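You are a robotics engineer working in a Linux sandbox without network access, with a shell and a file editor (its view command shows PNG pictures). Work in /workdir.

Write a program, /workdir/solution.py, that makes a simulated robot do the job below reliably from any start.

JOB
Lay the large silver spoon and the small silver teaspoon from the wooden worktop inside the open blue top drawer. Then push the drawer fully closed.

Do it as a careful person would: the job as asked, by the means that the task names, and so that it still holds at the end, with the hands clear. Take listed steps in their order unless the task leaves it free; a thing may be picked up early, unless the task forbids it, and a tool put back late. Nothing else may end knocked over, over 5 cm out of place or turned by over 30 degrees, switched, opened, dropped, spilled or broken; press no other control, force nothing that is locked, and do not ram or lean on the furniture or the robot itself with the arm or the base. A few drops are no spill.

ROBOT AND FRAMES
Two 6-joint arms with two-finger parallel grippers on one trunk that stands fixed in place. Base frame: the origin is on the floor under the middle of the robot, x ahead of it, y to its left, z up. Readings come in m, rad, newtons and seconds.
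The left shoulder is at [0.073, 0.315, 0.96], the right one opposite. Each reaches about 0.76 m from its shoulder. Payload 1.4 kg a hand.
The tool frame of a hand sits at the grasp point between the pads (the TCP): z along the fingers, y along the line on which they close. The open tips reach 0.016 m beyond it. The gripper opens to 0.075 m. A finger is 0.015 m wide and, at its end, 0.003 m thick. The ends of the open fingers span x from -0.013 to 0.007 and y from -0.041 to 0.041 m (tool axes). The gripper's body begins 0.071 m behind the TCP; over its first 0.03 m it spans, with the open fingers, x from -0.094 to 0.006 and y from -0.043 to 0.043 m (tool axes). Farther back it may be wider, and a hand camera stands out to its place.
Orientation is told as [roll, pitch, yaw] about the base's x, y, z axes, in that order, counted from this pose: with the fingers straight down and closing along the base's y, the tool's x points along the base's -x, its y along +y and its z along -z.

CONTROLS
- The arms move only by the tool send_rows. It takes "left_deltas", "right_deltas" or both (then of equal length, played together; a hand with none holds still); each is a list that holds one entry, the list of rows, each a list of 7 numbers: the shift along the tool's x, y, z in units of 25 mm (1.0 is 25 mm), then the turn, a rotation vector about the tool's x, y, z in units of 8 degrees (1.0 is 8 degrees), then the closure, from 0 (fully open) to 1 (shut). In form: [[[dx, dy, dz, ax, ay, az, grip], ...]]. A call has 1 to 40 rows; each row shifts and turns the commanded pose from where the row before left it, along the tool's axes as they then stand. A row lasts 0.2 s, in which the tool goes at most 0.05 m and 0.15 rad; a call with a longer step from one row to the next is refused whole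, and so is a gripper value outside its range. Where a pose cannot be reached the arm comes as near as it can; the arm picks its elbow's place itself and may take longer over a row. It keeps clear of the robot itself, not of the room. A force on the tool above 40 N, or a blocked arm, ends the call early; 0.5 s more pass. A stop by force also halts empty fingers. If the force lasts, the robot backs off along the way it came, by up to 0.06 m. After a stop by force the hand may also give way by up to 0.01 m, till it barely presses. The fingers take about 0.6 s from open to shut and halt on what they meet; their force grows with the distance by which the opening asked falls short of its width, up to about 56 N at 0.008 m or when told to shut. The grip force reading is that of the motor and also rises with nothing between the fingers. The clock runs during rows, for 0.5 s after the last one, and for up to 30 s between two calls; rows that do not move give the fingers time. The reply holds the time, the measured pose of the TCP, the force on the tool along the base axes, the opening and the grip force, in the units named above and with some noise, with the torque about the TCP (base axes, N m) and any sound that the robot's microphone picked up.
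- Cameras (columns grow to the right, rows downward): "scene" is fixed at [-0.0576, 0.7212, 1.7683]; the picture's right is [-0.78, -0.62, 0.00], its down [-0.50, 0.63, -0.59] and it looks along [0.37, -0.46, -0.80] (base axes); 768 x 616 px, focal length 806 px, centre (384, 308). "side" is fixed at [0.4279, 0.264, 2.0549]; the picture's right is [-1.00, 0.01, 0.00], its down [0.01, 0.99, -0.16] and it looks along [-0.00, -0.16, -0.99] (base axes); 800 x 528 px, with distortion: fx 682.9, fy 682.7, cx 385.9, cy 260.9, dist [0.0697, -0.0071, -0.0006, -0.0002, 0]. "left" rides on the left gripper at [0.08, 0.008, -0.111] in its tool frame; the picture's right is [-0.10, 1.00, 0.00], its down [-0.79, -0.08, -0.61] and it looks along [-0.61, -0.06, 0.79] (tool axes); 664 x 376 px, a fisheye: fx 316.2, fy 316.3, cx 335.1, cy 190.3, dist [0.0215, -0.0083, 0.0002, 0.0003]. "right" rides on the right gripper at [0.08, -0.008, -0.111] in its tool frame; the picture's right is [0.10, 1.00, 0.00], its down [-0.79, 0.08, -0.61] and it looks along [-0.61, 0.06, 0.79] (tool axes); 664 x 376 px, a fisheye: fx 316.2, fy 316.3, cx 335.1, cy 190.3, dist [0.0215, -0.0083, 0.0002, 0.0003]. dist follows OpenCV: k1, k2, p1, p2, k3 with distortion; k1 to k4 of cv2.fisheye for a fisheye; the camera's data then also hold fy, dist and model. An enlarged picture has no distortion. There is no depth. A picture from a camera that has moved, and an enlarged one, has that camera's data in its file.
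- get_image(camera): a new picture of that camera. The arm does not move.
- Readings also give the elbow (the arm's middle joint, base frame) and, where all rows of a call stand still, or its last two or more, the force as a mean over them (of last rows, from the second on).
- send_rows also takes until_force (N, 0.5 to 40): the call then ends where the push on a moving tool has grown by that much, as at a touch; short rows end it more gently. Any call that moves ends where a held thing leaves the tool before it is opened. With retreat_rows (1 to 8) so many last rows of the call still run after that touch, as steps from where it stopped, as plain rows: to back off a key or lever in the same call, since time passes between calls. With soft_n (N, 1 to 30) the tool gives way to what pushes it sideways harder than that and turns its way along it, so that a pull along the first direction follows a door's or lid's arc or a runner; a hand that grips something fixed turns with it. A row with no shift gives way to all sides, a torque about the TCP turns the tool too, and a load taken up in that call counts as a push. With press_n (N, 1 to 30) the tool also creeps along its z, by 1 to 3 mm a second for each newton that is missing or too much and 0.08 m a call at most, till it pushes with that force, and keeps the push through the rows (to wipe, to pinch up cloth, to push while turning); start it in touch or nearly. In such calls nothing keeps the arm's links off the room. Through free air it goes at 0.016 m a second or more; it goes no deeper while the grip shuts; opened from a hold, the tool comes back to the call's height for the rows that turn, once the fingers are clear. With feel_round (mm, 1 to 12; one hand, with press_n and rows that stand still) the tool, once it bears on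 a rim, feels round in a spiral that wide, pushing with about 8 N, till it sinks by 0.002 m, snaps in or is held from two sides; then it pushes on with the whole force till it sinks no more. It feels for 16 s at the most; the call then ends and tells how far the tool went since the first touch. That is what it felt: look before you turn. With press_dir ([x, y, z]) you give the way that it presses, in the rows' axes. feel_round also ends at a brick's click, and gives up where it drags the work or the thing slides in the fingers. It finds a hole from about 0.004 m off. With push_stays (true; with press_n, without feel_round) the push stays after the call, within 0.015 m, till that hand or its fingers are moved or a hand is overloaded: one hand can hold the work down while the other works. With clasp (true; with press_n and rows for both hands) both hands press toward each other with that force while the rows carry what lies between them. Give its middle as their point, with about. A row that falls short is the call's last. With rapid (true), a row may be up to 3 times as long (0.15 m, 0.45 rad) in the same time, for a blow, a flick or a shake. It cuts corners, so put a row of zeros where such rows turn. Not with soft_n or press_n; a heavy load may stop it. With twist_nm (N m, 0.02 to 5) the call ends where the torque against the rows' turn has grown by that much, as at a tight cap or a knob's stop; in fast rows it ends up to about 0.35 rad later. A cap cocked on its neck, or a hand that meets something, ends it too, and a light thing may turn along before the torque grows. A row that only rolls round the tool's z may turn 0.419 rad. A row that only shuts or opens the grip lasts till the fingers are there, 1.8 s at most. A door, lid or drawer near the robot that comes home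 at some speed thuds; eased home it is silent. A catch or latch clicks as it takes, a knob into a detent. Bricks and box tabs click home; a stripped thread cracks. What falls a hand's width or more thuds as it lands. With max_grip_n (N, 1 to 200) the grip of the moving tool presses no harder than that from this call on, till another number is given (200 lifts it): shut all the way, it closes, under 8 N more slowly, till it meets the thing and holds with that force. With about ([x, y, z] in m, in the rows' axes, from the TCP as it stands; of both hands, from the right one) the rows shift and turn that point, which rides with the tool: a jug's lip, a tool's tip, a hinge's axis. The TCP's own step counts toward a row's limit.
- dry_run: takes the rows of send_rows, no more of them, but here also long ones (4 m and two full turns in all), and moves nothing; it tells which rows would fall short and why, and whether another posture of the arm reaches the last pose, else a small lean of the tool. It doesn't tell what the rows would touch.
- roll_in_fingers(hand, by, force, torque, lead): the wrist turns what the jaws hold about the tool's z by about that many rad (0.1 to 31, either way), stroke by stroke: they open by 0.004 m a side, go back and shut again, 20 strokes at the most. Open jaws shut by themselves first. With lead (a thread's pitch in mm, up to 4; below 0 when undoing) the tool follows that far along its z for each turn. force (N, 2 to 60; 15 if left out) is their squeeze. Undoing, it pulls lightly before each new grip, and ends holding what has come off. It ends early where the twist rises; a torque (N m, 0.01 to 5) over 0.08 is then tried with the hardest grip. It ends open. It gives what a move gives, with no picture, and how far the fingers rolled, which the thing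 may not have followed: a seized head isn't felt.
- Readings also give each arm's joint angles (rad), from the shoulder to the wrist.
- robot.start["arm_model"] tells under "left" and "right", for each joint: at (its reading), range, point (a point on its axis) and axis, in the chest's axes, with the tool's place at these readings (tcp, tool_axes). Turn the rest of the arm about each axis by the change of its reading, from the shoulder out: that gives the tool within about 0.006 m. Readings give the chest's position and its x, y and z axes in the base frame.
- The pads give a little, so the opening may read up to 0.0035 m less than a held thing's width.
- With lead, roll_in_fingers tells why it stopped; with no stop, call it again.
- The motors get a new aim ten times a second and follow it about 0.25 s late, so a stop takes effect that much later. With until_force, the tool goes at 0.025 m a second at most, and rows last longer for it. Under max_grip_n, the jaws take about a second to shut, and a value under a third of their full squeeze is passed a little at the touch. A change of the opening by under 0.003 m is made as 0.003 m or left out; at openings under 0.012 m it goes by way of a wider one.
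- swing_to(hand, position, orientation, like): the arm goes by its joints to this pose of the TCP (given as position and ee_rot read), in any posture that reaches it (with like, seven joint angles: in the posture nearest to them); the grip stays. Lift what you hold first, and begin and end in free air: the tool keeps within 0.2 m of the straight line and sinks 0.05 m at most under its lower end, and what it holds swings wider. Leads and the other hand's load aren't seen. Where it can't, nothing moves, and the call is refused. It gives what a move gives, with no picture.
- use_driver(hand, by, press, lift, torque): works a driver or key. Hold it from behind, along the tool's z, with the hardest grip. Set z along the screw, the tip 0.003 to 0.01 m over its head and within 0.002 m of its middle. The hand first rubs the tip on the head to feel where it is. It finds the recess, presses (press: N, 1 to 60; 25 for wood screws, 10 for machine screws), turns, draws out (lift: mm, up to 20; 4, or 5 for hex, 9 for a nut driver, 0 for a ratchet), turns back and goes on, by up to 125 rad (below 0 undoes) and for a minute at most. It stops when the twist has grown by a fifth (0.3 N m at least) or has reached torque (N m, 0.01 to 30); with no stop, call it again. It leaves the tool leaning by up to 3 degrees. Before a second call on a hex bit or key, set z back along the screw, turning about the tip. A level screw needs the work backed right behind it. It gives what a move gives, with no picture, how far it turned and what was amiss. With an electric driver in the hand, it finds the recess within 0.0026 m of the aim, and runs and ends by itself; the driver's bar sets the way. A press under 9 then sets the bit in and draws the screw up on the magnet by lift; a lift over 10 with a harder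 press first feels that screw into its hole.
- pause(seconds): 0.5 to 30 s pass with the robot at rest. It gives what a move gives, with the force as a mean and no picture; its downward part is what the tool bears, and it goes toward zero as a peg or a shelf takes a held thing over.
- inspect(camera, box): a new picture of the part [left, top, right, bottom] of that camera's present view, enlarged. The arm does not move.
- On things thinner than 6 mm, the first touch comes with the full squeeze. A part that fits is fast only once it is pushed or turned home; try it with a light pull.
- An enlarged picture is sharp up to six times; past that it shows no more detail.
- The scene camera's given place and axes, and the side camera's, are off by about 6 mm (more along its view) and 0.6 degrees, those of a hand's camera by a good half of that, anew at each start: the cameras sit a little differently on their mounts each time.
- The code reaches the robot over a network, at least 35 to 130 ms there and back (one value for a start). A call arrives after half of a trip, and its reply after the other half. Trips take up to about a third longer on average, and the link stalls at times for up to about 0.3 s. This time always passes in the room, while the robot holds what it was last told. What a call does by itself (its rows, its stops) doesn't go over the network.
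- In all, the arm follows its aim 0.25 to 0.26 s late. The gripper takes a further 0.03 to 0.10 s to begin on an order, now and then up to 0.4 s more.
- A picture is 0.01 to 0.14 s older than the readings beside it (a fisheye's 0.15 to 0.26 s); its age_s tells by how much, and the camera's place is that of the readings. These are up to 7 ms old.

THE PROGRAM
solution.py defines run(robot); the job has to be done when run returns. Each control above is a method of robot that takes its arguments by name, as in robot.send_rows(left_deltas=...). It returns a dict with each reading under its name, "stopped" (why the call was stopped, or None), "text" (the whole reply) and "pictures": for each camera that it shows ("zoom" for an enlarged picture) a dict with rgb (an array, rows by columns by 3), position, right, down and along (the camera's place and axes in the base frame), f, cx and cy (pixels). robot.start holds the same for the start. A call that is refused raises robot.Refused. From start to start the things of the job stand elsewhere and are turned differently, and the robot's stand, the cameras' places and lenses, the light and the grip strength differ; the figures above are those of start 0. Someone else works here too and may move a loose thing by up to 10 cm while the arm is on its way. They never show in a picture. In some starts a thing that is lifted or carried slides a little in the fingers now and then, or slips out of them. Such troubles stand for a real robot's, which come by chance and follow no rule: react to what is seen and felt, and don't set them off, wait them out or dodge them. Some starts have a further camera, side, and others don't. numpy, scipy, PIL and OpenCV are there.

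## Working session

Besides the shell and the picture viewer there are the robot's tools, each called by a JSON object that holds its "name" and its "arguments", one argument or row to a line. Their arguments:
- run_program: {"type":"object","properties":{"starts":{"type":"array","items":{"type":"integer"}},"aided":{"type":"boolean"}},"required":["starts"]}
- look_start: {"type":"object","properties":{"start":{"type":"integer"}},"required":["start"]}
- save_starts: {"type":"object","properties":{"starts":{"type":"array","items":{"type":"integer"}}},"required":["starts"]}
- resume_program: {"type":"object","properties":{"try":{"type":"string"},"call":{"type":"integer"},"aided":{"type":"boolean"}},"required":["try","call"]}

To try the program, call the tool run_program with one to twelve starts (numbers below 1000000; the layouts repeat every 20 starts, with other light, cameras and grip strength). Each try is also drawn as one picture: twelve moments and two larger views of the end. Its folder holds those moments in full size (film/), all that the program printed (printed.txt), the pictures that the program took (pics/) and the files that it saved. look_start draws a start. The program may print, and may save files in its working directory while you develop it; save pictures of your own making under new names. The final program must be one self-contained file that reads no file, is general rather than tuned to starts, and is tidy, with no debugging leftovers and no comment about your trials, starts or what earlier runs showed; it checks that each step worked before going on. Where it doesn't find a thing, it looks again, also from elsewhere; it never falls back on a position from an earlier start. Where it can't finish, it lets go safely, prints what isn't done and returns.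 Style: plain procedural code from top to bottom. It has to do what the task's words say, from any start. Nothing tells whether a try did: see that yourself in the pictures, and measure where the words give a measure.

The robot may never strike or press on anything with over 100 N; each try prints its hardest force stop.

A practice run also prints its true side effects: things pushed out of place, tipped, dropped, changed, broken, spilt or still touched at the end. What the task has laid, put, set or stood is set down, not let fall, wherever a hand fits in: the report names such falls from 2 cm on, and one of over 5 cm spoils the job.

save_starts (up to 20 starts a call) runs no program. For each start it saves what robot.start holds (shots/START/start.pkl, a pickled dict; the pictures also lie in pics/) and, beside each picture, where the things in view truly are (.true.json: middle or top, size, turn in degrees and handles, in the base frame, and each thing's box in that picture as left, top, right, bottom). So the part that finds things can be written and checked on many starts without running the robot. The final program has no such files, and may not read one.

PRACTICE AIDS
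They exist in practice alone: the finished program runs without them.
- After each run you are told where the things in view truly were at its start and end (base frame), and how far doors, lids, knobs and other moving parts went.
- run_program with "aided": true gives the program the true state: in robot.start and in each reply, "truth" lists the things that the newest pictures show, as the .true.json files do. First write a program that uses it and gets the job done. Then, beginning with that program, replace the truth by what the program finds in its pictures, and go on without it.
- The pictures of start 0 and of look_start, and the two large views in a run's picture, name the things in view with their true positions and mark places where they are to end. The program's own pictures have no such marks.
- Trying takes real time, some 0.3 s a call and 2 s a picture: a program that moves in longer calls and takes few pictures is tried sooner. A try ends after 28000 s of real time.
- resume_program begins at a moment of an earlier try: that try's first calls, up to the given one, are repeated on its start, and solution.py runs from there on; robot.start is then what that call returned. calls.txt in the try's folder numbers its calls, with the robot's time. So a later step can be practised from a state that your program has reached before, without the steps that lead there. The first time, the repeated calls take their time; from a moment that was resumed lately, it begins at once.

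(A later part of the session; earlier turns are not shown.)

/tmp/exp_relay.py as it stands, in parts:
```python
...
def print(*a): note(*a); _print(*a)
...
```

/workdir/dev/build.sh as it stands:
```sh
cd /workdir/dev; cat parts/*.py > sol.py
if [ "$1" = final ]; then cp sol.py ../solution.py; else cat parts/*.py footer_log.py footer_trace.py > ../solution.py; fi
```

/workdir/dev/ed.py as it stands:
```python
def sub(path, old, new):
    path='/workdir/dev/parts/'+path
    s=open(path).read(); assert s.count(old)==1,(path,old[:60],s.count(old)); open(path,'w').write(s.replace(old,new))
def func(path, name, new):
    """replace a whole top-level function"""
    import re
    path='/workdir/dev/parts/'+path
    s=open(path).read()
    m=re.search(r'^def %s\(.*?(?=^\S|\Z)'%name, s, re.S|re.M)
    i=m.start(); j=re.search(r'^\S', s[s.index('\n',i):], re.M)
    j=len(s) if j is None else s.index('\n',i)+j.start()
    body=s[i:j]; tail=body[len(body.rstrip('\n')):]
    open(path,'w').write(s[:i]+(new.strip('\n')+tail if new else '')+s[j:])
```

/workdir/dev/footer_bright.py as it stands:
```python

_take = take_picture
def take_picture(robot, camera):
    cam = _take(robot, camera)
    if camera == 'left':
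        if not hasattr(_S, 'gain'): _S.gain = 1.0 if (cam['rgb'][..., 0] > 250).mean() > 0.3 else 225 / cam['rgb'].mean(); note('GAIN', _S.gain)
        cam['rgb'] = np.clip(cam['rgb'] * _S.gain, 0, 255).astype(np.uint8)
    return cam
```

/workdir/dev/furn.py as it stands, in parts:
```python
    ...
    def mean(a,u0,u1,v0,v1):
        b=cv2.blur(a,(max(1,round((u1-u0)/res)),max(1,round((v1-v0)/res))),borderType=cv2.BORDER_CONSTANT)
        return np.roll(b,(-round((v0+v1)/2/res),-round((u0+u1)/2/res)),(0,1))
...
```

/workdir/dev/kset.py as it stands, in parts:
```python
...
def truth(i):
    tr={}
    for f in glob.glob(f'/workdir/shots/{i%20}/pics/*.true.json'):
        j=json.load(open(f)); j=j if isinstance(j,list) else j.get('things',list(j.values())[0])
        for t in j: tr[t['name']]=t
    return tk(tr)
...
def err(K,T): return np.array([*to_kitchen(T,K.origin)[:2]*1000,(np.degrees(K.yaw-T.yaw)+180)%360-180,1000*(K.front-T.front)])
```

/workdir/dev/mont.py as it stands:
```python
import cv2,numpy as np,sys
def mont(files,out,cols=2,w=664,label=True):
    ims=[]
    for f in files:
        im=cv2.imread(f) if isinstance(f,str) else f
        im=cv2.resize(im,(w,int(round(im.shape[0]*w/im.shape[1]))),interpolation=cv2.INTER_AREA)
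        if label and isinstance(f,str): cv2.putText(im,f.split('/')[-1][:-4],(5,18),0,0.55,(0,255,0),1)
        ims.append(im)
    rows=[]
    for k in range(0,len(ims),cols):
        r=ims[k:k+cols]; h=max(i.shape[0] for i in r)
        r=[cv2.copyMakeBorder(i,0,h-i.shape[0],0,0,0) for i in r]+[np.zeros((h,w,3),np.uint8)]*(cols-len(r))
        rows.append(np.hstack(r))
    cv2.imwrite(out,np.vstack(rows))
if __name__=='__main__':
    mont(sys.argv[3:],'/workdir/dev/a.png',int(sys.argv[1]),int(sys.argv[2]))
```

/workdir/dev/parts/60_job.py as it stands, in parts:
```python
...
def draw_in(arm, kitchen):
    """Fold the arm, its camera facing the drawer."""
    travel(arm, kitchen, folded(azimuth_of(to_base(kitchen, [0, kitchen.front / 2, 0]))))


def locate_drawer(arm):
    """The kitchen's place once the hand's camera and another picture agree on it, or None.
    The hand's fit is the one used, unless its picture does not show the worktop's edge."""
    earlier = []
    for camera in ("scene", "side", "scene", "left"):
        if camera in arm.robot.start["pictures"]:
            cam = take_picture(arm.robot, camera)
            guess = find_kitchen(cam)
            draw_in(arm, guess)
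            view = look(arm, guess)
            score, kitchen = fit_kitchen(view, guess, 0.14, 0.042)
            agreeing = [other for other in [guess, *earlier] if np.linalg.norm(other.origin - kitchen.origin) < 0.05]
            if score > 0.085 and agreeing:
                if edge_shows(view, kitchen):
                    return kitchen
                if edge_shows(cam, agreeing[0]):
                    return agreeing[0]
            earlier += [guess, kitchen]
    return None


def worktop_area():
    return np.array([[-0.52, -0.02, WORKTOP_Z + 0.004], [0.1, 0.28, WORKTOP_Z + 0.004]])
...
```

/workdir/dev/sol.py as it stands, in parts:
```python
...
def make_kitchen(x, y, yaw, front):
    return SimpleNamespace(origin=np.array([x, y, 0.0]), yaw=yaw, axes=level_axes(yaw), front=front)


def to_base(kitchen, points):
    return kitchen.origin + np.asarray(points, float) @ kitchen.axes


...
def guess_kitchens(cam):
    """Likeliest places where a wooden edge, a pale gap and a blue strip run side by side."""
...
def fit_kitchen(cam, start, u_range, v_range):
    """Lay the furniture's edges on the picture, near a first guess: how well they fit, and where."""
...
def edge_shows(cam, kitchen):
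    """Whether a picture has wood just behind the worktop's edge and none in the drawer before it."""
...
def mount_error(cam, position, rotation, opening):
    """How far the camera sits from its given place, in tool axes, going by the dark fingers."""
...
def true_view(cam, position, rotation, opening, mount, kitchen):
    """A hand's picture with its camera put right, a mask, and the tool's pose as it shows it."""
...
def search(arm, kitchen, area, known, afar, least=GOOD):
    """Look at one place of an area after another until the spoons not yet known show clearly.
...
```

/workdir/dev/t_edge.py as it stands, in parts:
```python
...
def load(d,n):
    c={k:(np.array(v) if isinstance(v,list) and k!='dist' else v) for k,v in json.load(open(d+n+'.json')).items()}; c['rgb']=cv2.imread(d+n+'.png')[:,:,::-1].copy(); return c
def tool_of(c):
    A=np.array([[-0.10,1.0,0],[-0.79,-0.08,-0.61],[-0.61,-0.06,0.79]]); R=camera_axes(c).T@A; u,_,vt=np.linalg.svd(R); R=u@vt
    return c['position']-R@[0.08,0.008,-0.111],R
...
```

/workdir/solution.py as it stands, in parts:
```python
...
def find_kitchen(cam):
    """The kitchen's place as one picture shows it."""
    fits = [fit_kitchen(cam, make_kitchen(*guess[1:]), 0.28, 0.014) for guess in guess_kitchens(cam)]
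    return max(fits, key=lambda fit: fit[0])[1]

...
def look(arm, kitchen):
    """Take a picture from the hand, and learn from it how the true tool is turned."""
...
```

```bash
cd /workdir; grep -v "^  #" runs/027_start400/trace.txt | cut -c1-150; echo; grep -v "^  #\|   look" runs/027_start317/trace.txt | grep -v "^FIND top $\|^FIND drawer $" | cut -c1-170 | head -70
```

```text
KITCHEN 0.136 [0.637  0.1734] -44.8 front -0.279 err [-6. -1.] 0.2
KITCHEN 0.029 [0.4031 0.2158] -101.6 front -0.210 err [-201. -137.] -56.6
GAIN 1.68814504621029
   look twist [ 0.5 -2.2  0.7] mount [ 3.9  4.9 -3.8] spo k[-166   89  919] y166 t0 tea k[-133   14  917] y180 t0
KITCHEN 0.074 [0.6241 0.1867] -44.5 front -0.276 err [-24.  -1.] 0.5
KITCHEN 0.126 [0.6348 0.1759] -45.0 front -0.166 err [-9. -1.] -0.0
KITCHEN 0.041 [ 0.4781 -0.8587] 144.6 front -0.176 err [ 611. -843.] 189.6
   look twist [ 0.4 -2.6  0.7] mount [ 4.2  4.8 -4.3] spo k[-163   88  919] y166 t0 tea k[-129   14  917] y180 t0
KITCHEN 0.068 [0.6248 0.1852] -44.6 front -0.164 err [-23.  -1.] 0.4
KITCHEN 0.183 [0.6512 0.1606] -44.7 front -0.285 err [13. -0.] 0.3
KITCHEN 0.046 [0.1899 0.2995] 0.9 front -0.418 err [-411. -228.] 45.9
   look twist [ 0.2 -2.7  1.3] mount [ 4.   5.3 -3.2] spo k[-185   88  919] y166 t0 tea k[-152   14  917] y180 t0
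KITCHEN 0.084 [0.6409 0.1801] -44.3 front -0.282 err [-8.  6.] 0.7
KITCHEN 0.098 [0.7574 0.0012] -46.5 front -0.262 err [201. -38.] -1.5
KITCHEN 0.060 [0.4954 0.1615] -7.9 front -0.418 err [ -98. -110.] 37.1
   look twist [ 0.4 -2.9 -0.4] mount [ 3.9  4.8 -3.7] spo k[-376  115  919] y168 t0 tea k[-341   41  917] y182 t0
KITCHEN 0.072 [0.7174 0.0861] -46.0 front -0.277 err [113.  -6.] -1.0
Not done: the open drawer was not found; nothing was moved.
 calls 13 t 34.8

KITCHEN 0.170 [0.7167 0.0354] -44.9 front -0.278 err [-1.  8.] 0.1
KITCHEN 0.052 [ 0.6242 -0.4868] -175.8 front -0.240 err [ 303. -427.] -130.8
GAIN 1.0
KITCHEN 0.175 [0.7449 0.0198] -44.8 front -0.296 err [30. 17.] 0.2
FIND drawer tea k[ 73 -34 764] y210.0 s0.47(0.40 0.36 0.56) err[-163  194] -68.8
FIND drawer tea k[-237 -127  772] y95.0 s0.45(0.63 0.45 0.36) err[-172   86] 176.1
FIND top tea k[-163   51  911] y281.2 s0.44(0.54 0.52 0.34) err[1 2] 2.3
KITCHEN 0.171 [0.717  0.0355] -44.8 front -0.278 err [-1.  8.] 0.2
AFAR
FIND top tea k[-168   54  915] y279.3 s0.66(0.70 0.60 0.64) err[-2 -3] 0.4 | spo k[-31  99 914] y9.0 s0.63(0.63 0.58 0.63) err[-2  3] 0.1
KITCHEN 0.180 [0.7108 0.0331] -44.9 front -0.279 err [-4.  2.] 0.1
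AFAR
FIND top spo k[-36  94 913] y8.7 s0.57(0.65 0.63 0.49) err[-7 -1] -0.2
PLAN teaspoon cost 22.6 rake a0.33 l34 pull [-0.14  0.06]
PLAN spoon cost 49.8 rake a-0.38 l46 pull [-0.02  0.06]
KITCHEN 0.173 [0.732 0.023] -44.7 front -0.285 err [18. 10.] 0.3
AFAR
FIND top tea k[-169   54  915] y279.3 s0.66(0.69 0.60 0.64) err[-2 -3] 0.4 | spo k[-31  99 914] y9.0 s0.63(0.64 0.59 0.63) err[-1  3] 0.2
KITCHEN 0.180 [0.7108 0.0329] -44.9 front -0.279 err [-4.  2.] 0.1
AFAR
FIND top spo k[-36  94 912] y8.6 s0.57(0.65 0.63 0.49) err[-7 -1] -0.2
PLAN teaspoon cost 21.9 rake a0.33 l32 pull [-0.14  0.06]
PLAN spoon cost 49.8 rake a-0.38 l48 pull [-0.02  0.06]
TRACK hover tea k[-167   47  917] y279.4 s0.31(0.42 0.45 0.21) err[ 5 -3] 0.6 step [7.  0.1 2. ] tip [ 0.29 -6.11 22.98]
TRACK hover tea k[-167   47  918] y278.4 s0.25(0.30 0.37 0.17) err[ 5 -2] -0.5 step [0.3 0.1 1. ] tip [ 0.33 -1.23 30.  ]
EVENT rake_spoon None o0.0000 spo k[-29  96 919] y9 t0 tea k[-298  107  922] y280 t40
KITCHEN 0.175 [0.7311 0.0229] -44.8 front -0.284 err [18.  9.] 0.2
AFAR
FIND top tea k[-304  104  915] y276.0 s0.67(0.69 0.76 0.59) err[-3 -3] -0.9 | spo k[-31  99 914] y9.0 s0.63(0.64 0.58 0.63) err[-2  3] 0.1
KITCHEN 0.183 [0.7113 0.0337] -44.9 front -0.280 err [-4.  3.] 0.1
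AFAR
FIND top spo k[-36  94 912] y8.8 s0.57(0.65 0.63 0.49) err[-7 -1] -0.1 | tea k[-412  -33  914] y163.6 s0.42(0.60 0.70 0.26) err[ 69 161] -113.3
PLAN teaspoon cost 1.4 grasp a-0.26 t177 l32 room 0.039 to tea k[-100 -138  760] y183.0
PLAN spoon cost 29.7 rake a-0.38 l44 pull [-0.12 -0.04]
FIND top spo k[-35  91 913] y9.1 s0.46(0.50 0.43 0.43) err[-6 -5] 0.2
TRACK hover tea k[-296  103  914] y276.3 s0.13(0.22 0.15 0.08) err[-1  4] -0.6 step [ 2.4  7.  -0.7] tip [-0.28 -5.34 41.02]
EVENT grip_spoon False o0.0201 spo k[-29  96 919] y9 t0 tea k[-300  102  917] y277 t18
KITCHEN 0.174 [0.7318 0.023 ] -44.7 front -0.285 err [18. 10.] 0.3
AFAR
FIND top tea k[-304  103  917] y276.6 s0.68(0.67 0.76 0.63) err[-2 -4] -0.3 | spo k[-32  99 916] y9.0 s0.63(0.63 0.58 0.63) err[-3  3] 0.1
KITCHEN 0.184 [0.7105 0.0349] -45.0 front -0.281 err [-5.  3.] 0.0
AFAR
FIND top spo k[-36  94 913] y8.8 s0.57(0.65 0.64 0.49) err[-7 -1] -0.1
PLAN teaspoon cost 1.2 grasp a-0.26 t180 l32 room 0.039 to tea k[-100 -138  760] y180.0
PLAN spoon cost 29.7 rake a-0.38 l44 pull [-0.12 -0.04]
FIND top spo k[-31  92 912] y8.7 s0.46(0.50 0.43 0.43) err[-3 -4] -0.1
TRACK hover tea k[-299  106  919] y274.2 s0.20(0.08 0.44 0.14) err[-4  1] -2.6 step [-2.4  5.3  2.6] tip [-0.24 -6.3  38.33]
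TRACK touch tea k[-302  109  914] y273.7 s0.14(0.20 0.35 0.06) err[-7 -2] -3.2 step [-3.2 -3.   1.7] tip [-0.24  1.12  3.77]
EVENT grip_spoon True o0.0017 spo k[-29  96 919] y9 t0 tea k[-295  104  922] y284 t92
EVENT set_down True o0.0017 spo k[-29  96 919] y9 t0 tea k[-109 -138  774] y194 t93
FIND drawer tea k[-105 -151  763] y198.3 s0.67(0.72 0.49 0.72) err[-1  1] -0.6
KITCHEN 0.173 [0.7172 0.0356] -44.8 front -0.279 err [-1.  9.] 0.2
AFAR
FIND top spo k[-32  99 916] y9.0 s0.63(0.64 0.58 0.63) err[-3  3] 0.2
KITCHEN 0.184 [0.7108 0.0333] -44.9 front -0.280 err [-4.  2.] 0.1
AFAR
FIND top spo k[-36  94 913] y8.7 s0.57(0.65 0.64 0.50) err[-7 -1] -0.1
PLAN spoon cost 28.5 rake a-0.38 l44 pull [-0.16 -0.02]
TRACK hover spo k[-29  92 916] y9.6 s0.45(0.37 0.47 0.47) err[-1 -4] 0.7 step [ 1.7 -7.6  0.8] tip [-0.4   3.32 34.15]
EVENT rake_spoon None o0.0000 spo k[-167   82  919] y9 t5 tea k[-107 -150  767] y199 t18
FIND top spo k[-173   78  911] y9.3 s0.49(0.67 0.59 0.36) err[1 0] -1.6
PLAN spoon cost 1.7 grasp a-0.26 t0 l34 room 0.031 to spo k[-20 -88 760] y0.0
TRACK hover spo k[-171   77  911] y9.7 s0.31(0.38 0.54 0.19) err[ 3 -1] -1.1 step [ 1.8 -1.  -0. ] tip [-0.28  1.11 30.44]
TRACK touch spo k[-174   77  911] y9.1 s0.23(0.24 0.47 0.14) err[ 0 -1] -1.8 step [-2.8  0.1 -2.1] tip [-0.25 -0.67  7.44]
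EVENT grip_spoon True o0.0099 spo k[-169   75  919] y11 t5 tea k[-107 -150  767] y199 t18
EVENT set_down True o0.0099 spo k[-22 -80 769] y3 t6 tea k[-107 -150  767] y199 t18
FIND drawer spo k[-23 -73 765] y359.1 s0.55(0.26 0.62 0.67) err[-2  6] -3.8
The teaspoon lies in the drawer.
The spoon lies in the drawer.
EVENT push_home True o0.0000 spo k[-21 247 768] y3 t14 tea k[-107  174  767] y199 t18
```

```bash
cd /workdir/runs/027_start400 && python3 - <<'E'
import sys; sys.path.insert(0,'/workdir/dev')
import cv2,numpy as np,re
from mont import mont
g=float(re.search(r'GAIN ([\d.]+)',open('trace.txt').read()).group(1))
im=cv2.imread('pics/005_left.png')
mont([im,np.clip(im*g,0,255).astype(np.uint8),'pics/002_scene.png','pics/006_side.png'],'/workdir/dev/a.png',2,600)
E
```

```text
(no output)
```

View /workdir/dev/a.png

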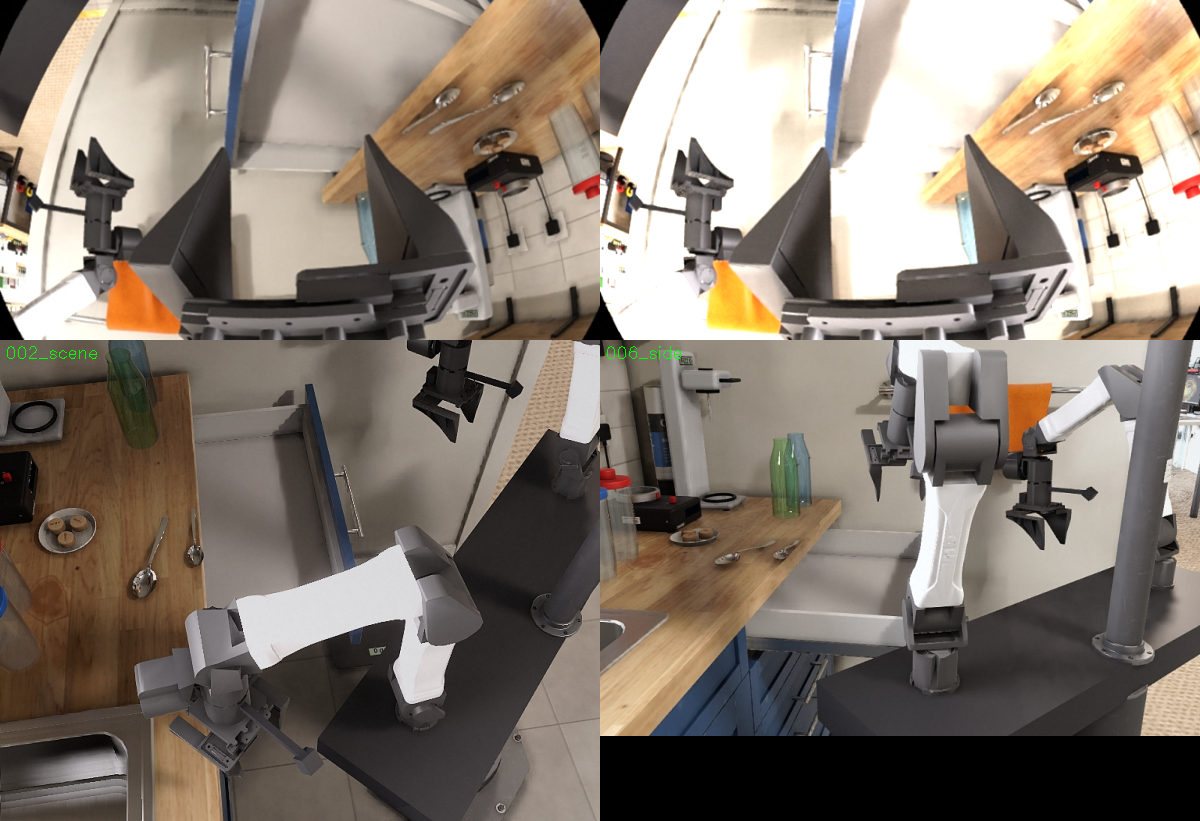

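```bash
cd /workdir/dev && cat parts/*.py > sol.py && cat > t_loc.py <<'E'
from t_edge import *
import sys
R=[]; done=set()
for k,d in enumerate(sorted(glob.glob('/workdir/runs/0[12]*_start*'))[::-1]):
    i=int(d.split('start')[1]); d+='/pics/'
    if i in done or not os.path.exists(d+'005_left.png') or not os.path.exists(d+'002_scene.png'): continue
    done.add(i)
    if len(done)%2!=int(sys.argv[1]): continue
    T=truth(i); cam=load(d,'002_scene'); cam['mask']=np.ones(cam['rgb'].shape[:2],np.uint8)
    s0,G=max([fit_kitchen(cam, make_kitchen(*guess[1:]), 0.28, 0.014) for guess in guess_kitchens(cam)],key=lambda f:f[0])
    c=load(d,'005_left'); hand=(*tool_of(c),0.075); row=dict(i=i,s0=s0,e0=err(G,T))
    for tag,g in (('n',1),('b',min(225/c['rgb'].mean(),2.2) if i!=317 else 1)):
        cc={**c,'rgb':np.clip(c['rgb']*g,0,255).astype(np.uint8)}
        view=true_view(cc,*hand,mount_error(cc,*hand),G); s,H=fit_kitchen(view,G,0.14,0.042)
        row[tag]=(s,err(H,T),bool(edge_shows(view,H)),np.linalg.norm(H.origin-G.origin))
        if tag=='n':
            row['w']=[]
            for du,dv,df in ((0,0,0.12),(0.2,0,0),(0,0.1,-0.1)):
                W=make_kitchen(*to_base(G,[du,dv,0])[:2],G.yaw,G.front+df); s,H=fit_kitchen(view,W,0.14,0.042); row['w'].append((s,np.linalg.norm(H.origin-W.origin),bool(edge_shows(view,H))))
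    row['es']=bool(edge_shows(cam,G)); R.append(row)
pickle.dump(R,open('/tmp/loc%s.pkl'%sys.argv[1],'wb'))
E
(python3 t_loc.py 0 & python3 t_loc.py 1; wait) 2>&1 | tail; python3 - <<'E'
import pickle,numpy as np
np.set_printoptions(precision=3,suppress=True,linewidth=200)
R=sum([pickle.load(open('/tmp/loc%d.pkl'%k,'rb')) for k in (0,1)],[]); q=[0,2,10,50,90,100]
print(len(R)); print('scene',np.percentile([r['s0'] for r in R],q), 'err',np.percentile(np.abs([r['e0'] for r in R]),[50,95,100],axis=0).tolist(), np.mean([r['es'] for r in R]))
for t in 'nb': print(t,np.percentile([r[t][0] for r in R],q),'edge',np.mean([r[t][2] for r in R]),'err',np.round(np.percentile(np.abs([r[t][1] for r in R]),[50,95,100],axis=0),1).tolist(),'dist',np.percentile([r[t][3] for r in R],[50,95,100]))
for k in range(3): print('wrong',k,np.percentile([r['w'][k][0] for r in R],q),'accepted',np.mean([r['w'][k][0]>0.085 and r['w'][k][1]<0.05 and r['w'][k][2] for r in R]))
print([(r['i'],round(r['n'][0],3),round(r['b'][0],3),round(r['s0'],3)) for r in sorted(R,key=lambda r:r['n'][0])[:8]])
E
```

```text
Still running in the background as job /tmp/bash_jobs.1000/cc90c5c3d7e3 (pid 9775).
```

```bash
cat /tmp/bash_jobs.1000/cc90c5c3d7e3/stdout /tmp/bash_jobs.1000/cc90c5c3d7e3/stderr
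```

```text
84
scene [0.113 0.12  0.136 0.171 0.231 0.259] err [[7.020749109718669, 5.580254721542859, 0.29048855127562945, 1.693823157601304], [27.632760836989863, 15.601996573948623, 0.8092218263999424, 6.318716472144661], [46.28142832502637, 20.885338627057905, 1.1636262307941934, 53.32836889482334]] 0.9880952380952381
n [0.078 0.092 0.111 0.159 0.199 0.233] edge 0.9880952380952381 err [[3.7, 4.3, 0.4, 3.3], [26.6, 13.5, 1.0, 9.9], [37.2, 53.9, 2.5, 42.4]] dist [0.014 0.035 0.049]
b [0.065 0.073 0.087 0.123 0.166 0.193] edge 0.6666666666666666 err [[16.3, 5.6, 0.4, 5.9], [34.3, 15.2, 1.4, 12.6], [47.3, 53.9, 1.6, 40.2]] dist [0.02  0.042 0.07 ]
wrong 0 [0.042 0.045 0.069 0.09  0.103 0.113] accepted 0.6190476190476191
wrong 1 [0.041 0.052 0.068 0.096 0.139 0.206] accepted 0.023809523809523808
wrong 2 [0.056 0.071 0.079 0.116 0.15  0.173] accepted 0.0
[(273, np.float64(0.078), np.float64(0.073), np.float64(0.121)), (112, np.float64(0.088), np.float64(0.087), np.float64(0.141)), (274, np.float64(0.094), np.float64(0.065), np.float64(0.195)), (306, np.float64(0.098), np.float64(0.075), np.float64(0.232)), (234, np.float64(0.102), np.float64(0.091), np.float64(0.191)), (214, np.float64(0.106), np.float64(0.086), np.float64(0.204)), (220, np.float64(0.106), np.float64(0.082), np.float64(0.154)), (313, np.float64(0.107), np.float64(0.093), np.float64(0.257))]
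```

```bash
cd /workdir/dev && python3 - <<'E'
import pickle,numpy as np
np.set_printoptions(precision=1,suppress=True,linewidth=200)
R=sum([pickle.load(open('/tmp/loc%d.pkl'%k,'rb')) for k in (0,1)],[])
for r in R:
    if abs(r['e0'][3])>8 or abs(r['n'][1][3])>12 or abs(r['n'][1][1])>15 or abs(r['n'][1][0])>28 or r['n'][0]<0.09: print(r['i'],'scene %.3f'%r['s0'],r['e0'],r['es'],'hand %.3f'%r['n'][0],r['n'][1],r['n'][2],'%.3f'%r['n'][3])
E
grep -h KITCHEN ../runs/022_start273/trace.txt; grep -H KITCHEN ../runs/02[012]*/trace.txt | awk -F: '{c[$1]++} END{for(k in c) if(c[k]>3) print k,c[k]}'
```

```text
315 scene 0.207 [ -2.2  12.    0.3 -20.8] True hand 0.197 [ 25.7  18.4   0.5 -10. ] True 0.029
112 scene 0.141 [-4.7 -0.4  0.5  5.3] True hand 0.088 [ -7.8 -18.5   2.5  -5.3] True 0.018
313 scene 0.257 [14.1 -9.8 -0.9  1.3] True hand 0.107 [-34.3  -0.2  -0.1   7.8] True 0.049
277 scene 0.178 [0.9 0.4 0.6 1. ] True hand 0.185 [ 37.2  15.1   0.8 -12.5] True 0.039
273 scene 0.121 [-31.9  20.9   0.6 -53.3] True hand 0.078 [-30.5  53.9   1.2 -42.4] True 0.033
271 scene 0.119 [-43.7  -0.1   0.4 -18.6] True hand 0.167 [-1.4  8.1  0.5 -3.7] True 0.043
257 scene 0.209 [  7.    9.6   0.5 -19.5] True hand 0.170 [ 6.3 10.9  0.6 -8.7] True 0.001
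KITCHEN 0.121 [0.6378 0.2109] -44.4 front -0.337 err [-32.  26.] 0.6
KITCHEN 0.036 [-0.0203 -0.5266] 142.4 front -0.434 err [  24. -961.] 187.4
KITCHEN 0.078 [0.68   0.2233] -44.0 front -0.331 err [-11.  65.] 1.0
KITCHEN 0.181 [0.6176 0.1833] -45.4 front -0.278 err [-27.  -8.] -0.4
KITCHEN 0.022 [ 0.202  -0.7052] 142.3 front -0.284 err [ 308. -930.] 187.3
KITCHEN 0.107 [0.6463 0.1819] -45.0 front -0.283 err [-5. 11.] -0.0
../runs/022_start273/trace.txt 6
```

```bash
cd /workdir/dev && python3 - <<'E'
from ed import *
func('60_job.py', 'locate_drawer', '''
def locate_drawer(arm):
    """The kitchen's place on which the hand's camera and another picture agree best, or None.
    The hand's fit is the one used, unless its picture does not show the worktop's edge."""
    best, best_score, earlier = None, 0.07, []
    for camera in [name for name in ("scene", "side", "scene", "left") if name in arm.robot.start["pictures"]]:
        if best and (best_score > 0.11 or camera == "left"):
            break
        cam = take_picture(arm.robot, camera)
        guess = find_kitchen(cam)
        draw_in(arm, guess)
        view = look(arm, guess)
        score, kitchen = fit_kitchen(view, guess, 0.14, 0.042)
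        agreeing = [other for other in [guess, *earlier] if np.linalg.norm(other.origin - kitchen.origin) < 0.05]
        if agreeing and score > best_score:
            if edge_shows(view, kitchen):
                best, best_score = kitchen, score
            elif edge_shows(cam, agreeing[0]):
                best, best_score = agreeing[0], score
        earlier += [guess, kitchen]
    return best
''')
E
sh build.sh; cat footer_bright.py >> ../solution.py; cat parts/*.py | awk 'length>120'; grep -v "^  #\|   look" ../runs/027_start409/trace.txt | grep "EVENT\|TRACK" | cut -c1-150
```

```text
TRACK hover spo k[-121   24  923] y12.2 s0.23(0.01 0.31 0.30) err[-89  -5] -0.1 step [ 4.9 -1.6  7.5] tip [-0.29  2.43 25.32]
EVENT grip_spoon False o0.0266 spo k[-35  48 919] y12 t0 tea k[-112  103  917] y183 t0
TRACK hover tea k[-112   98  918] y183.7 s0.67(0.68 0.71 0.63) err[0 5] 0.4 step [-3.9  2.   1. ] tip [ 0.37  4.02 28.53]
EVENT rake_spoon None o0.0000 spo k[-35  48 919] y12 t0 tea k[-258   66  920] y183 t8
TRACK hover tea k[-264   55  915] y185.8 s0.38(0.43 0.47 0.31) err[-1  2] 1.4 step [-3.   1.3  2. ] tip [-0.24 -0.65 25.65]
TRACK touch tea k[-266   54  912] y185.9 s0.26(0.20 0.39 0.21) err[1 3] 1.5 step [ 1.9  0.5 -0.1] tip [-0.27 -1.02  5.74]
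EVENT grip_spoon True o0.0065 spo k[-35  48 919] y12 t0 tea k[-262   57  918] y182 t16
EVENT set_down False o0.0000 spo k[-35  48 919] y12 t0 tea k[-240   99  918] y196 t176
TRACK hover spo k[-35  42 919] y13.2 s0.56(0.44 0.57 0.61) err[-1 -6] 0.9 step [ 5.7 -3.5  1.6] tip [-0.42 -2.02 29.2 ]
EVENT rake_spoon None o0.0000 spo k[-174   73  919] y2 t4 tea k[-241   98  918] y196 t176
TRACK hover spo k[-183   67  915] y3.2 s0.41(0.35 0.50 0.37) err[-2 -3] -1.1 step [ 4.1 -2.1 -1. ] tip [-0.3   2.46 31.01]
TRACK hover spo k[-183   67  915] y3.4 s0.31(0.24 0.43 0.28) err[-3 -3] -1.0 step [-0.5  0.2  0.5] tip [-0.26 -0.24 27.17]
TRACK touch spo k[-184   68  913] y3.7 s0.33(0.34 0.28 0.33) err[-3 -2] -0.7 step [-0.8  0.8  1.1] tip [-0.25  0.42  4.5 ]
EVENT grip_spoon True o0.0101 spo k[-181   70  919] y4 t3 tea k[-241   98  918] y196 t176
EVENT set_down True o0.0101 spo k[ -3 -83 768] y20 t4 tea k[-241   98  918] y196 t176
TRACK hover tea k[-253   91  915] y198.0 s0.36(0.38 0.36 0.34) err[13  3] 1.6 step [-0.9 -1.1  0.4] tip [-0.23  0.44 31.24]
TRACK touch tea k[-249   97  911] y200.2 s0.39(0.36 0.26 0.47) err[ 8 -2] 3.8 step [-5.4 -4.6 -1.3] tip [-0.23  6.28  6.92]
TRACK touch tea k[-249   92  913] y199.8 s0.28(0.34 0.36 0.21) err[11  2] -2.6 step [ 1.2  5.1 -0.3] tip [-0.3  -5.17  6.04]
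TRACK touch tea k[-250   91  914] y199.6 s0.24(0.22 0.22 0.23) err[12  2] -2.8 step [1.2 0.4 0.7] tip [-0.28 -2.    4.9 ]
EVENT grip_spoon True o0.0018 spo k[ -3 -83 768] y20 t0 tea k[-233   96  922] y212 t91
EVENT set_down True o0.0018 spo k[ -3 -83 768] y20 t0 tea k[ -66 -174  772] y190 t89
EVENT push_home True o0.0000 spo k[ -6 244 768] y20 t14 tea k[-68 145 767] y203 t18
```

{"name": "run_program", "arguments": {
  "starts": [400,402,413,414,415,419],
  "aided": true
}}

```text
start 400: the program ran to its end; ended at 183 s after 87 calls; force stops 0; side effects: none; picture: runs/028_start400/film.png
truly, at the start (base frame, m): spoon middle [0.582, 0.353, 0.919], turned 121.0 degrees; top shake counter drawer inside top [0.64, 0.168, 0.76], turned -45.0 degrees; teaspoon middle [0.553, 0.277, 0.917], turned 135.0 degrees; top shake counter drawer middle [0.593, 0.121, 0.778], slid to 0.32 (shut 0.0, open 0.475); gym towel middle [0.543, -0.324, 1.132], its own corners [[0.639, -0.222, 1.019], [0.444, -0.405, 1.032], [0.455, -0.423, 1.026], [0.645, -0.238, 1.037]], 12% lying open; shaker cup middle [0.622, 0.622, 0.985], turned 135.0 degrees
truly, at the end (base frame, m): spoon middle [0.698, 0.383, 0.769], turned 135.0 degrees; teaspoon middle [0.759, 0.394, 0.767], turned 132.0 degrees; top shake counter drawer middle [0.819, 0.347, 0.778], slid to 0.0 (shut 0.0, open 0.475); gym towel middle [0.543, -0.324, 1.132], its own corners [[0.639, -0.222, 1.019], [0.444, -0.405, 1.032], [0.455, -0.423, 1.026], [0.645, -0.238, 1.037]], 12% lying open
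truly, parts that move: top shake counter drawer slides from 0 (shut) to 475 (open) mm: 320 at the start, 0 to 320 on the way, 0 at the end; shake mixer power switch slides from 0 (shut) to 16 (open) mm: 0 at the start, 0 to 0 on the way, 0 at the end; second shake counter drawer slides from 0 (shut) to 475 (open) mm: 0 at the start, 0 to 0 on the way, 0 at the end; third shake counter drawer slides from 0 (shut) to 475 (open) mm: 0 at the start, 0 to 0 on the way, 0 at the end
The teaspoon lies in the drawer.
The spoon lies in the drawer.
The drawer is shut.
grip+ set_+ grip+ set_+ push+ calls 87 t 182.7

start 402: the program ran to its end; ended at 555 s after 233 calls; force stops 0; side effects: none; picture: runs/028_start402/film.png
truly, at the start (base frame, m): spoon middle [0.546, 0.273, 0.919], turned 163.0 degrees; top shake counter drawer inside top [0.64, 0.027, 0.76], turned -45.0 degrees; teaspoon middle [0.553, 0.136, 0.917], turned 135.0 degrees; top shake counter drawer middle [0.593, -0.02, 0.778], slid to 0.32 (shut 0.0, open 0.475); gym towel middle [0.543, -0.465, 1.132], its own corners [[0.639, -0.363, 1.019], [0.444, -0.546, 1.032], [0.455, -0.564, 1.026], [0.645, -0.38, 1.037]], 12% lying open; shaker cup middle [0.622, 0.481, 0.985], turned 135.0 degrees; shaker lid middle [0.622, 0.481, 1.077], turned 135.0 degrees
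truly, at the end (base frame, m): spoon middle [0.744, 0.246, 0.769], turned 135.0 degrees; teaspoon middle [0.729, 0.192, 0.767], turned 127.0 degrees; top shake counter drawer middle [0.819, 0.206, 0.778], slid to -0.0 (shut 0.0, open 0.475); gym towel middle [0.543, -0.465, 1.132], its own corners [[0.639, -0.363, 1.019], [0.444, -0.546, 1.032], [0.455, -0.564, 1.026], [0.645, -0.38, 1.037]], 12% lying open
truly, parts that move: top shake counter drawer slides from 0 (shut) to 475 (open) mm: 320 at the start, 0 to 320.1 on the way, -0 at the end; shake mixer power switch slides from 0 (shut) to 16 (open) mm: 0 at the start, 0 to 0 on the way, 0 at the end; second shake counter drawer slides from 0 (shut) to 475 (open) mm: 0 at the start, 0 to 0 on the way, 0 at the end; third shake counter drawer slides from 0 (shut) to 475 (open) mm: 0 at the start, 0 to 0 on the way, 0 at the end
The spoon lies in the drawer.
The teaspoon lies in the drawer.
The drawer is shut.
grip- grip- grip- rake grip+ set_+ grip- grip+ set_+ push+ calls 233 t 555.4

start 413: the program ran to its end; ended at 1315 s after 505 calls; force stops 0; side effects: none; picture: runs/028_start413/film.png
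truly, at the start (base frame, m): spoon middle [0.636, 0.313, 0.919], turned -50.0 degrees; top shake counter drawer inside top [0.64, 0.168, 0.76], turned -45.0 degrees; teaspoon middle [0.667, 0.368, 0.917], turned 138.0 degrees; top shake counter drawer middle [0.593, 0.121, 0.778], slid to 0.32 (shut 0.0, open 0.475); gym towel middle [0.543, -0.324, 1.132], its own corners [[0.639, -0.222, 1.019], [0.444, -0.405, 1.032], [0.455, -0.423, 1.026], [0.645, -0.238, 1.037]], 12% lying open; whey tablet middle [0.74, 0.384, 0.922], turned -175.0 degrees; whey tablet middle [0.73, 0.423, 0.922], turned 135.0 degrees; whey tablet dish middle [0.746, 0.407, 0.917], turned 135.0 degrees; whey tablet middle [0.768, 0.413, 0.922], turned -125.0 degrees; shaker cup middle [0.622, 0.622, 0.985], turned 135.0 degrees; shaker cup middle [0.707, 0.566, 0.985], turned 135.0 degrees; shaker lid middle [0.622, 0.622, 1.077], turned 135.0 degrees; shaker lid middle [0.707, 0.566, 1.077], turned 135.0 degrees
truly, at the end (base frame, m): spoon middle [0.657, 0.313, 0.919], turned -52.0 degrees; top shake counter drawer inside top [0.64, 0.168, 0.76], turned -45.0 degrees; teaspoon middle [0.665, 0.364, 0.917], turned 127.0 degrees; top shake counter drawer middle [0.593, 0.121, 0.778], slid to 0.32 (shut 0.0, open 0.475); gym towel middle [0.543, -0.324, 1.132], its own corners [[0.639, -0.222, 1.019], [0.444, -0.405, 1.032], [0.455, -0.423, 1.026], [0.645, -0.238, 1.037]], 12% lying open
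truly, parts that move: top shake counter drawer slides from 0 (shut) to 475 (open) mm: 320 at the start, 320 to 320 on the way, 320 at the end; shake mixer power switch slides from 0 (shut) to 16 (open) mm: 0 at the start, 0 to 0 on the way, 0 at the end; shake mixer cup holder turns from 0 (shut) to 360 (open) degrees: -0 at the start, -0 to -0 on the way, -0 at the end; second shake counter drawer slides from 0 (shut) to 475 (open) mm: 0 at the start, 0 to 0 on the way, 0 at the end
Not done: the spoon and the teaspoon could not be laid in the drawer, which is left open.
grip- grip- grip- rake rake rake rake rake rake rake rake rake rake rake rake rake rake rake rake calls 505 t 1315.3

start 414: the program ran to its end; ended at 223 s after 112 calls; force stops 0; side effects: none; picture: runs/028_start414/film.png
truly, at the start (base frame, m): spoon middle [0.307, 0.582, 0.919], turned -180.0 degrees; top shake counter drawer inside top [0.483, 0.471, 0.76], turned 0.0 degrees; teaspoon middle [0.432, 0.511, 0.917], turned -6.0 degrees; top shake counter drawer middle [0.483, 0.405, 0.778], slid to 0.32 (shut 0.0, open 0.475); shaker cup middle [0.15, 0.78, 0.985], turned -180.0 degrees; shaker lid middle [0.15, 0.78, 1.077], turned -180.0 degrees; shaker cup middle [0.25, 0.8, 0.985], turned -180.0 degrees; shaker lid middle [0.25, 0.8, 1.077], turned -180.0 degrees; whey tablet middle [0.367, 0.715, 0.922], turned 180.0 degrees; whey tablet dish middle [0.39, 0.715, 0.917], turned 180.0 degrees; whey tablet middle [0.402, 0.695, 0.922], turned -130.0 degrees; whey tablet middle [0.401, 0.735, 0.922], turned -80.0 degrees; pot of basil middle [0.17, 0.96, 1.035], turned -180.0 degrees; shake mixer power switch middle [0.482, 0.81, 0.978], slid to 0.0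 (shut 0.0, open 0.016)
truly, at the end (base frame, m): spoon middle [0.425, 0.658, 0.769], turned 178.0 degrees; teaspoon middle [0.44, 0.711, 0.767], turned -3.0 degrees; top shake counter drawer middle [0.483, 0.725, 0.778], slid to -0.0 (shut 0.0, open 0.475)
truly, parts that move: top shake counter drawer slides from 0 (shut) to 475 (open) mm: 320 at the start, -0 to 320.6 on the way, -0 at the end; shake mixer power switch slides from 0 (shut) to 16 (open) mm: 0 at the start, 0 to 0 on the way, 0 at the end; third shake counter drawer slides from 0 (shut) to 475 (open) mm: 0 at the start, 0 to 0 on the way, 0 at the end; shake mixer cup holder turns from 0 (shut) to 360 (open) degrees: -0 at the start, -0 to -0 on the way, -0 at the end; second shake counter drawer slides from 0 (shut) to 475 (open) mm: 0 at the start, 0 to 0 on the way, 0 at the end
The teaspoon lies in the drawer.
The spoon lies in the drawer.
The drawer is shut.
grip+ set_- grip+ set_+ grip+ set_+ push+ calls 112 t 222.8

start 415: the program ran to its end; ended at 189 s after 98 calls; force stops 0; side effects: none; picture: runs/028_start415/film.png
truly, at the start (base frame, m): spoon middle [0.65, 0.194, 0.919], turned -45.0 degrees; top shake counter drawer inside top [0.71, 0.027, 0.76], turned -45.0 degrees; teaspoon middle [0.623, 0.136, 0.917], turned 135.0 degrees; top shake counter drawer middle [0.663, -0.02, 0.778], slid to 0.32 (shut 0.0, open 0.475); gym towel middle [0.614, -0.465, 1.132], its own corners [[0.709, -0.363, 1.019], [0.515, -0.546, 1.032], [0.526, -0.564, 1.026], [0.716, -0.38, 1.037]], 12% lying open; shaker cup middle [0.693, 0.481, 0.985], turned 135.0 degrees
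truly, at the end (base frame, m): spoon middle [0.866, 0.157, 0.768], turned -47.0 degrees; teaspoon middle [0.868, 0.258, 0.767], turned 112.0 degrees; top shake counter drawer middle [0.89, 0.206, 0.778], slid to -0.0 (shut 0.0, open 0.475); gym towel middle [0.614, -0.465, 1.132], its own corners [[0.709, -0.363, 1.019], [0.515, -0.546, 1.032], [0.526, -0.564, 1.026], [0.716, -0.38, 1.037]], 12% lying open
truly, parts that move: top shake counter drawer slides from 0 (shut) to 475 (open) mm: 320 at the start, -0 to 320.1 on the way, -0 at the end; shake mixer power switch slides from 0 (shut) to 16 (open) mm: 0 at the start, 0 to 0 on the way, 0 at the end; second shake counter drawer slides from 0 (shut) to 475 (open) mm: 0 at the start, 0 to 0 on the way, 0 at the end; third shake counter drawer slides from 0 (shut) to 475 (open) mm: 0 at the start, 0 to 0 on the way, 0 at the end
The spoon lies in the drawer.
The teaspoon lies in the drawer.
The drawer is shut.
grip+ set_- grip+ set_+ grip+ set_+ push+ calls 98 t 188.5

start 419: the program ran to its end; ended at 271 s after 138 calls; force stops 0; side effects: none; picture: runs/028_start419/film.png
truly, at the start (base frame, m): spoon middle [0.622, 0.089, 0.919], turned 143.0 degrees; top shake counter drawer inside top [0.64, 0.027, 0.76], turned -45.0 degrees; teaspoon middle [0.607, 0.234, 0.917], turned 138.0 degrees; top shake counter drawer middle [0.593, -0.02, 0.778], slid to 0.32 (shut 0.0, open 0.475); gym towel middle [0.543, -0.465, 1.132], its own corners [[0.639, -0.363, 1.019], [0.444, -0.546, 1.032], [0.455, -0.564, 1.026], [0.645, -0.38, 1.037]], 12% lying open; shaker cup middle [0.622, 0.481, 0.985], turned 135.0 degrees; whey tablet middle [0.73, 0.281, 0.922], turned 135.0 degrees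; shaker lid middle [0.622, 0.481, 1.077], turned 135.0 degrees; whey tablet middle [0.74, 0.243, 0.922], turned -175.0 degrees; whey tablet dish middle [0.746, 0.265, 0.917], turned 135.0 degrees; shaker cup middle [0.707, 0.424, 0.985], turned 135.0 degrees
truly, at the end (base frame, m): spoon middle [0.789, 0.213, 0.769], turned 157.0 degrees; teaspoon middle [0.773, 0.131, 0.767], turned 176.0 degrees; top shake counter drawer middle [0.819, 0.206, 0.778], slid to -0.0 (shut 0.0, open 0.475); gym towel middle [0.543, -0.465, 1.132], its own corners [[0.639, -0.363, 1.019], [0.444, -0.546, 1.032], [0.455, -0.564, 1.026], [0.645, -0.38, 1.037]], 12% lying open
truly, parts that move: top shake counter drawer slides from 0 (shut) to 475 (open) mm: 320 at the start, 0 to 320.1 on the way, -0 at the end; shake mixer power switch slides from 0 (shut) to 16 (open) mm: 0 at the start, 0 to 0 on the way, 0 at the end; shake mixer cup holder turns from 0 (shut) to 360 (open) degrees: -0 at the start, -0 to -0 on the way, -0 at the end
The spoon lies in the drawer.
The teaspoon lies in the drawer.
The drawer is shut.
grip+ set_- grip+ set_+ grip+ set_+ push+ calls 138 t 271.4
```

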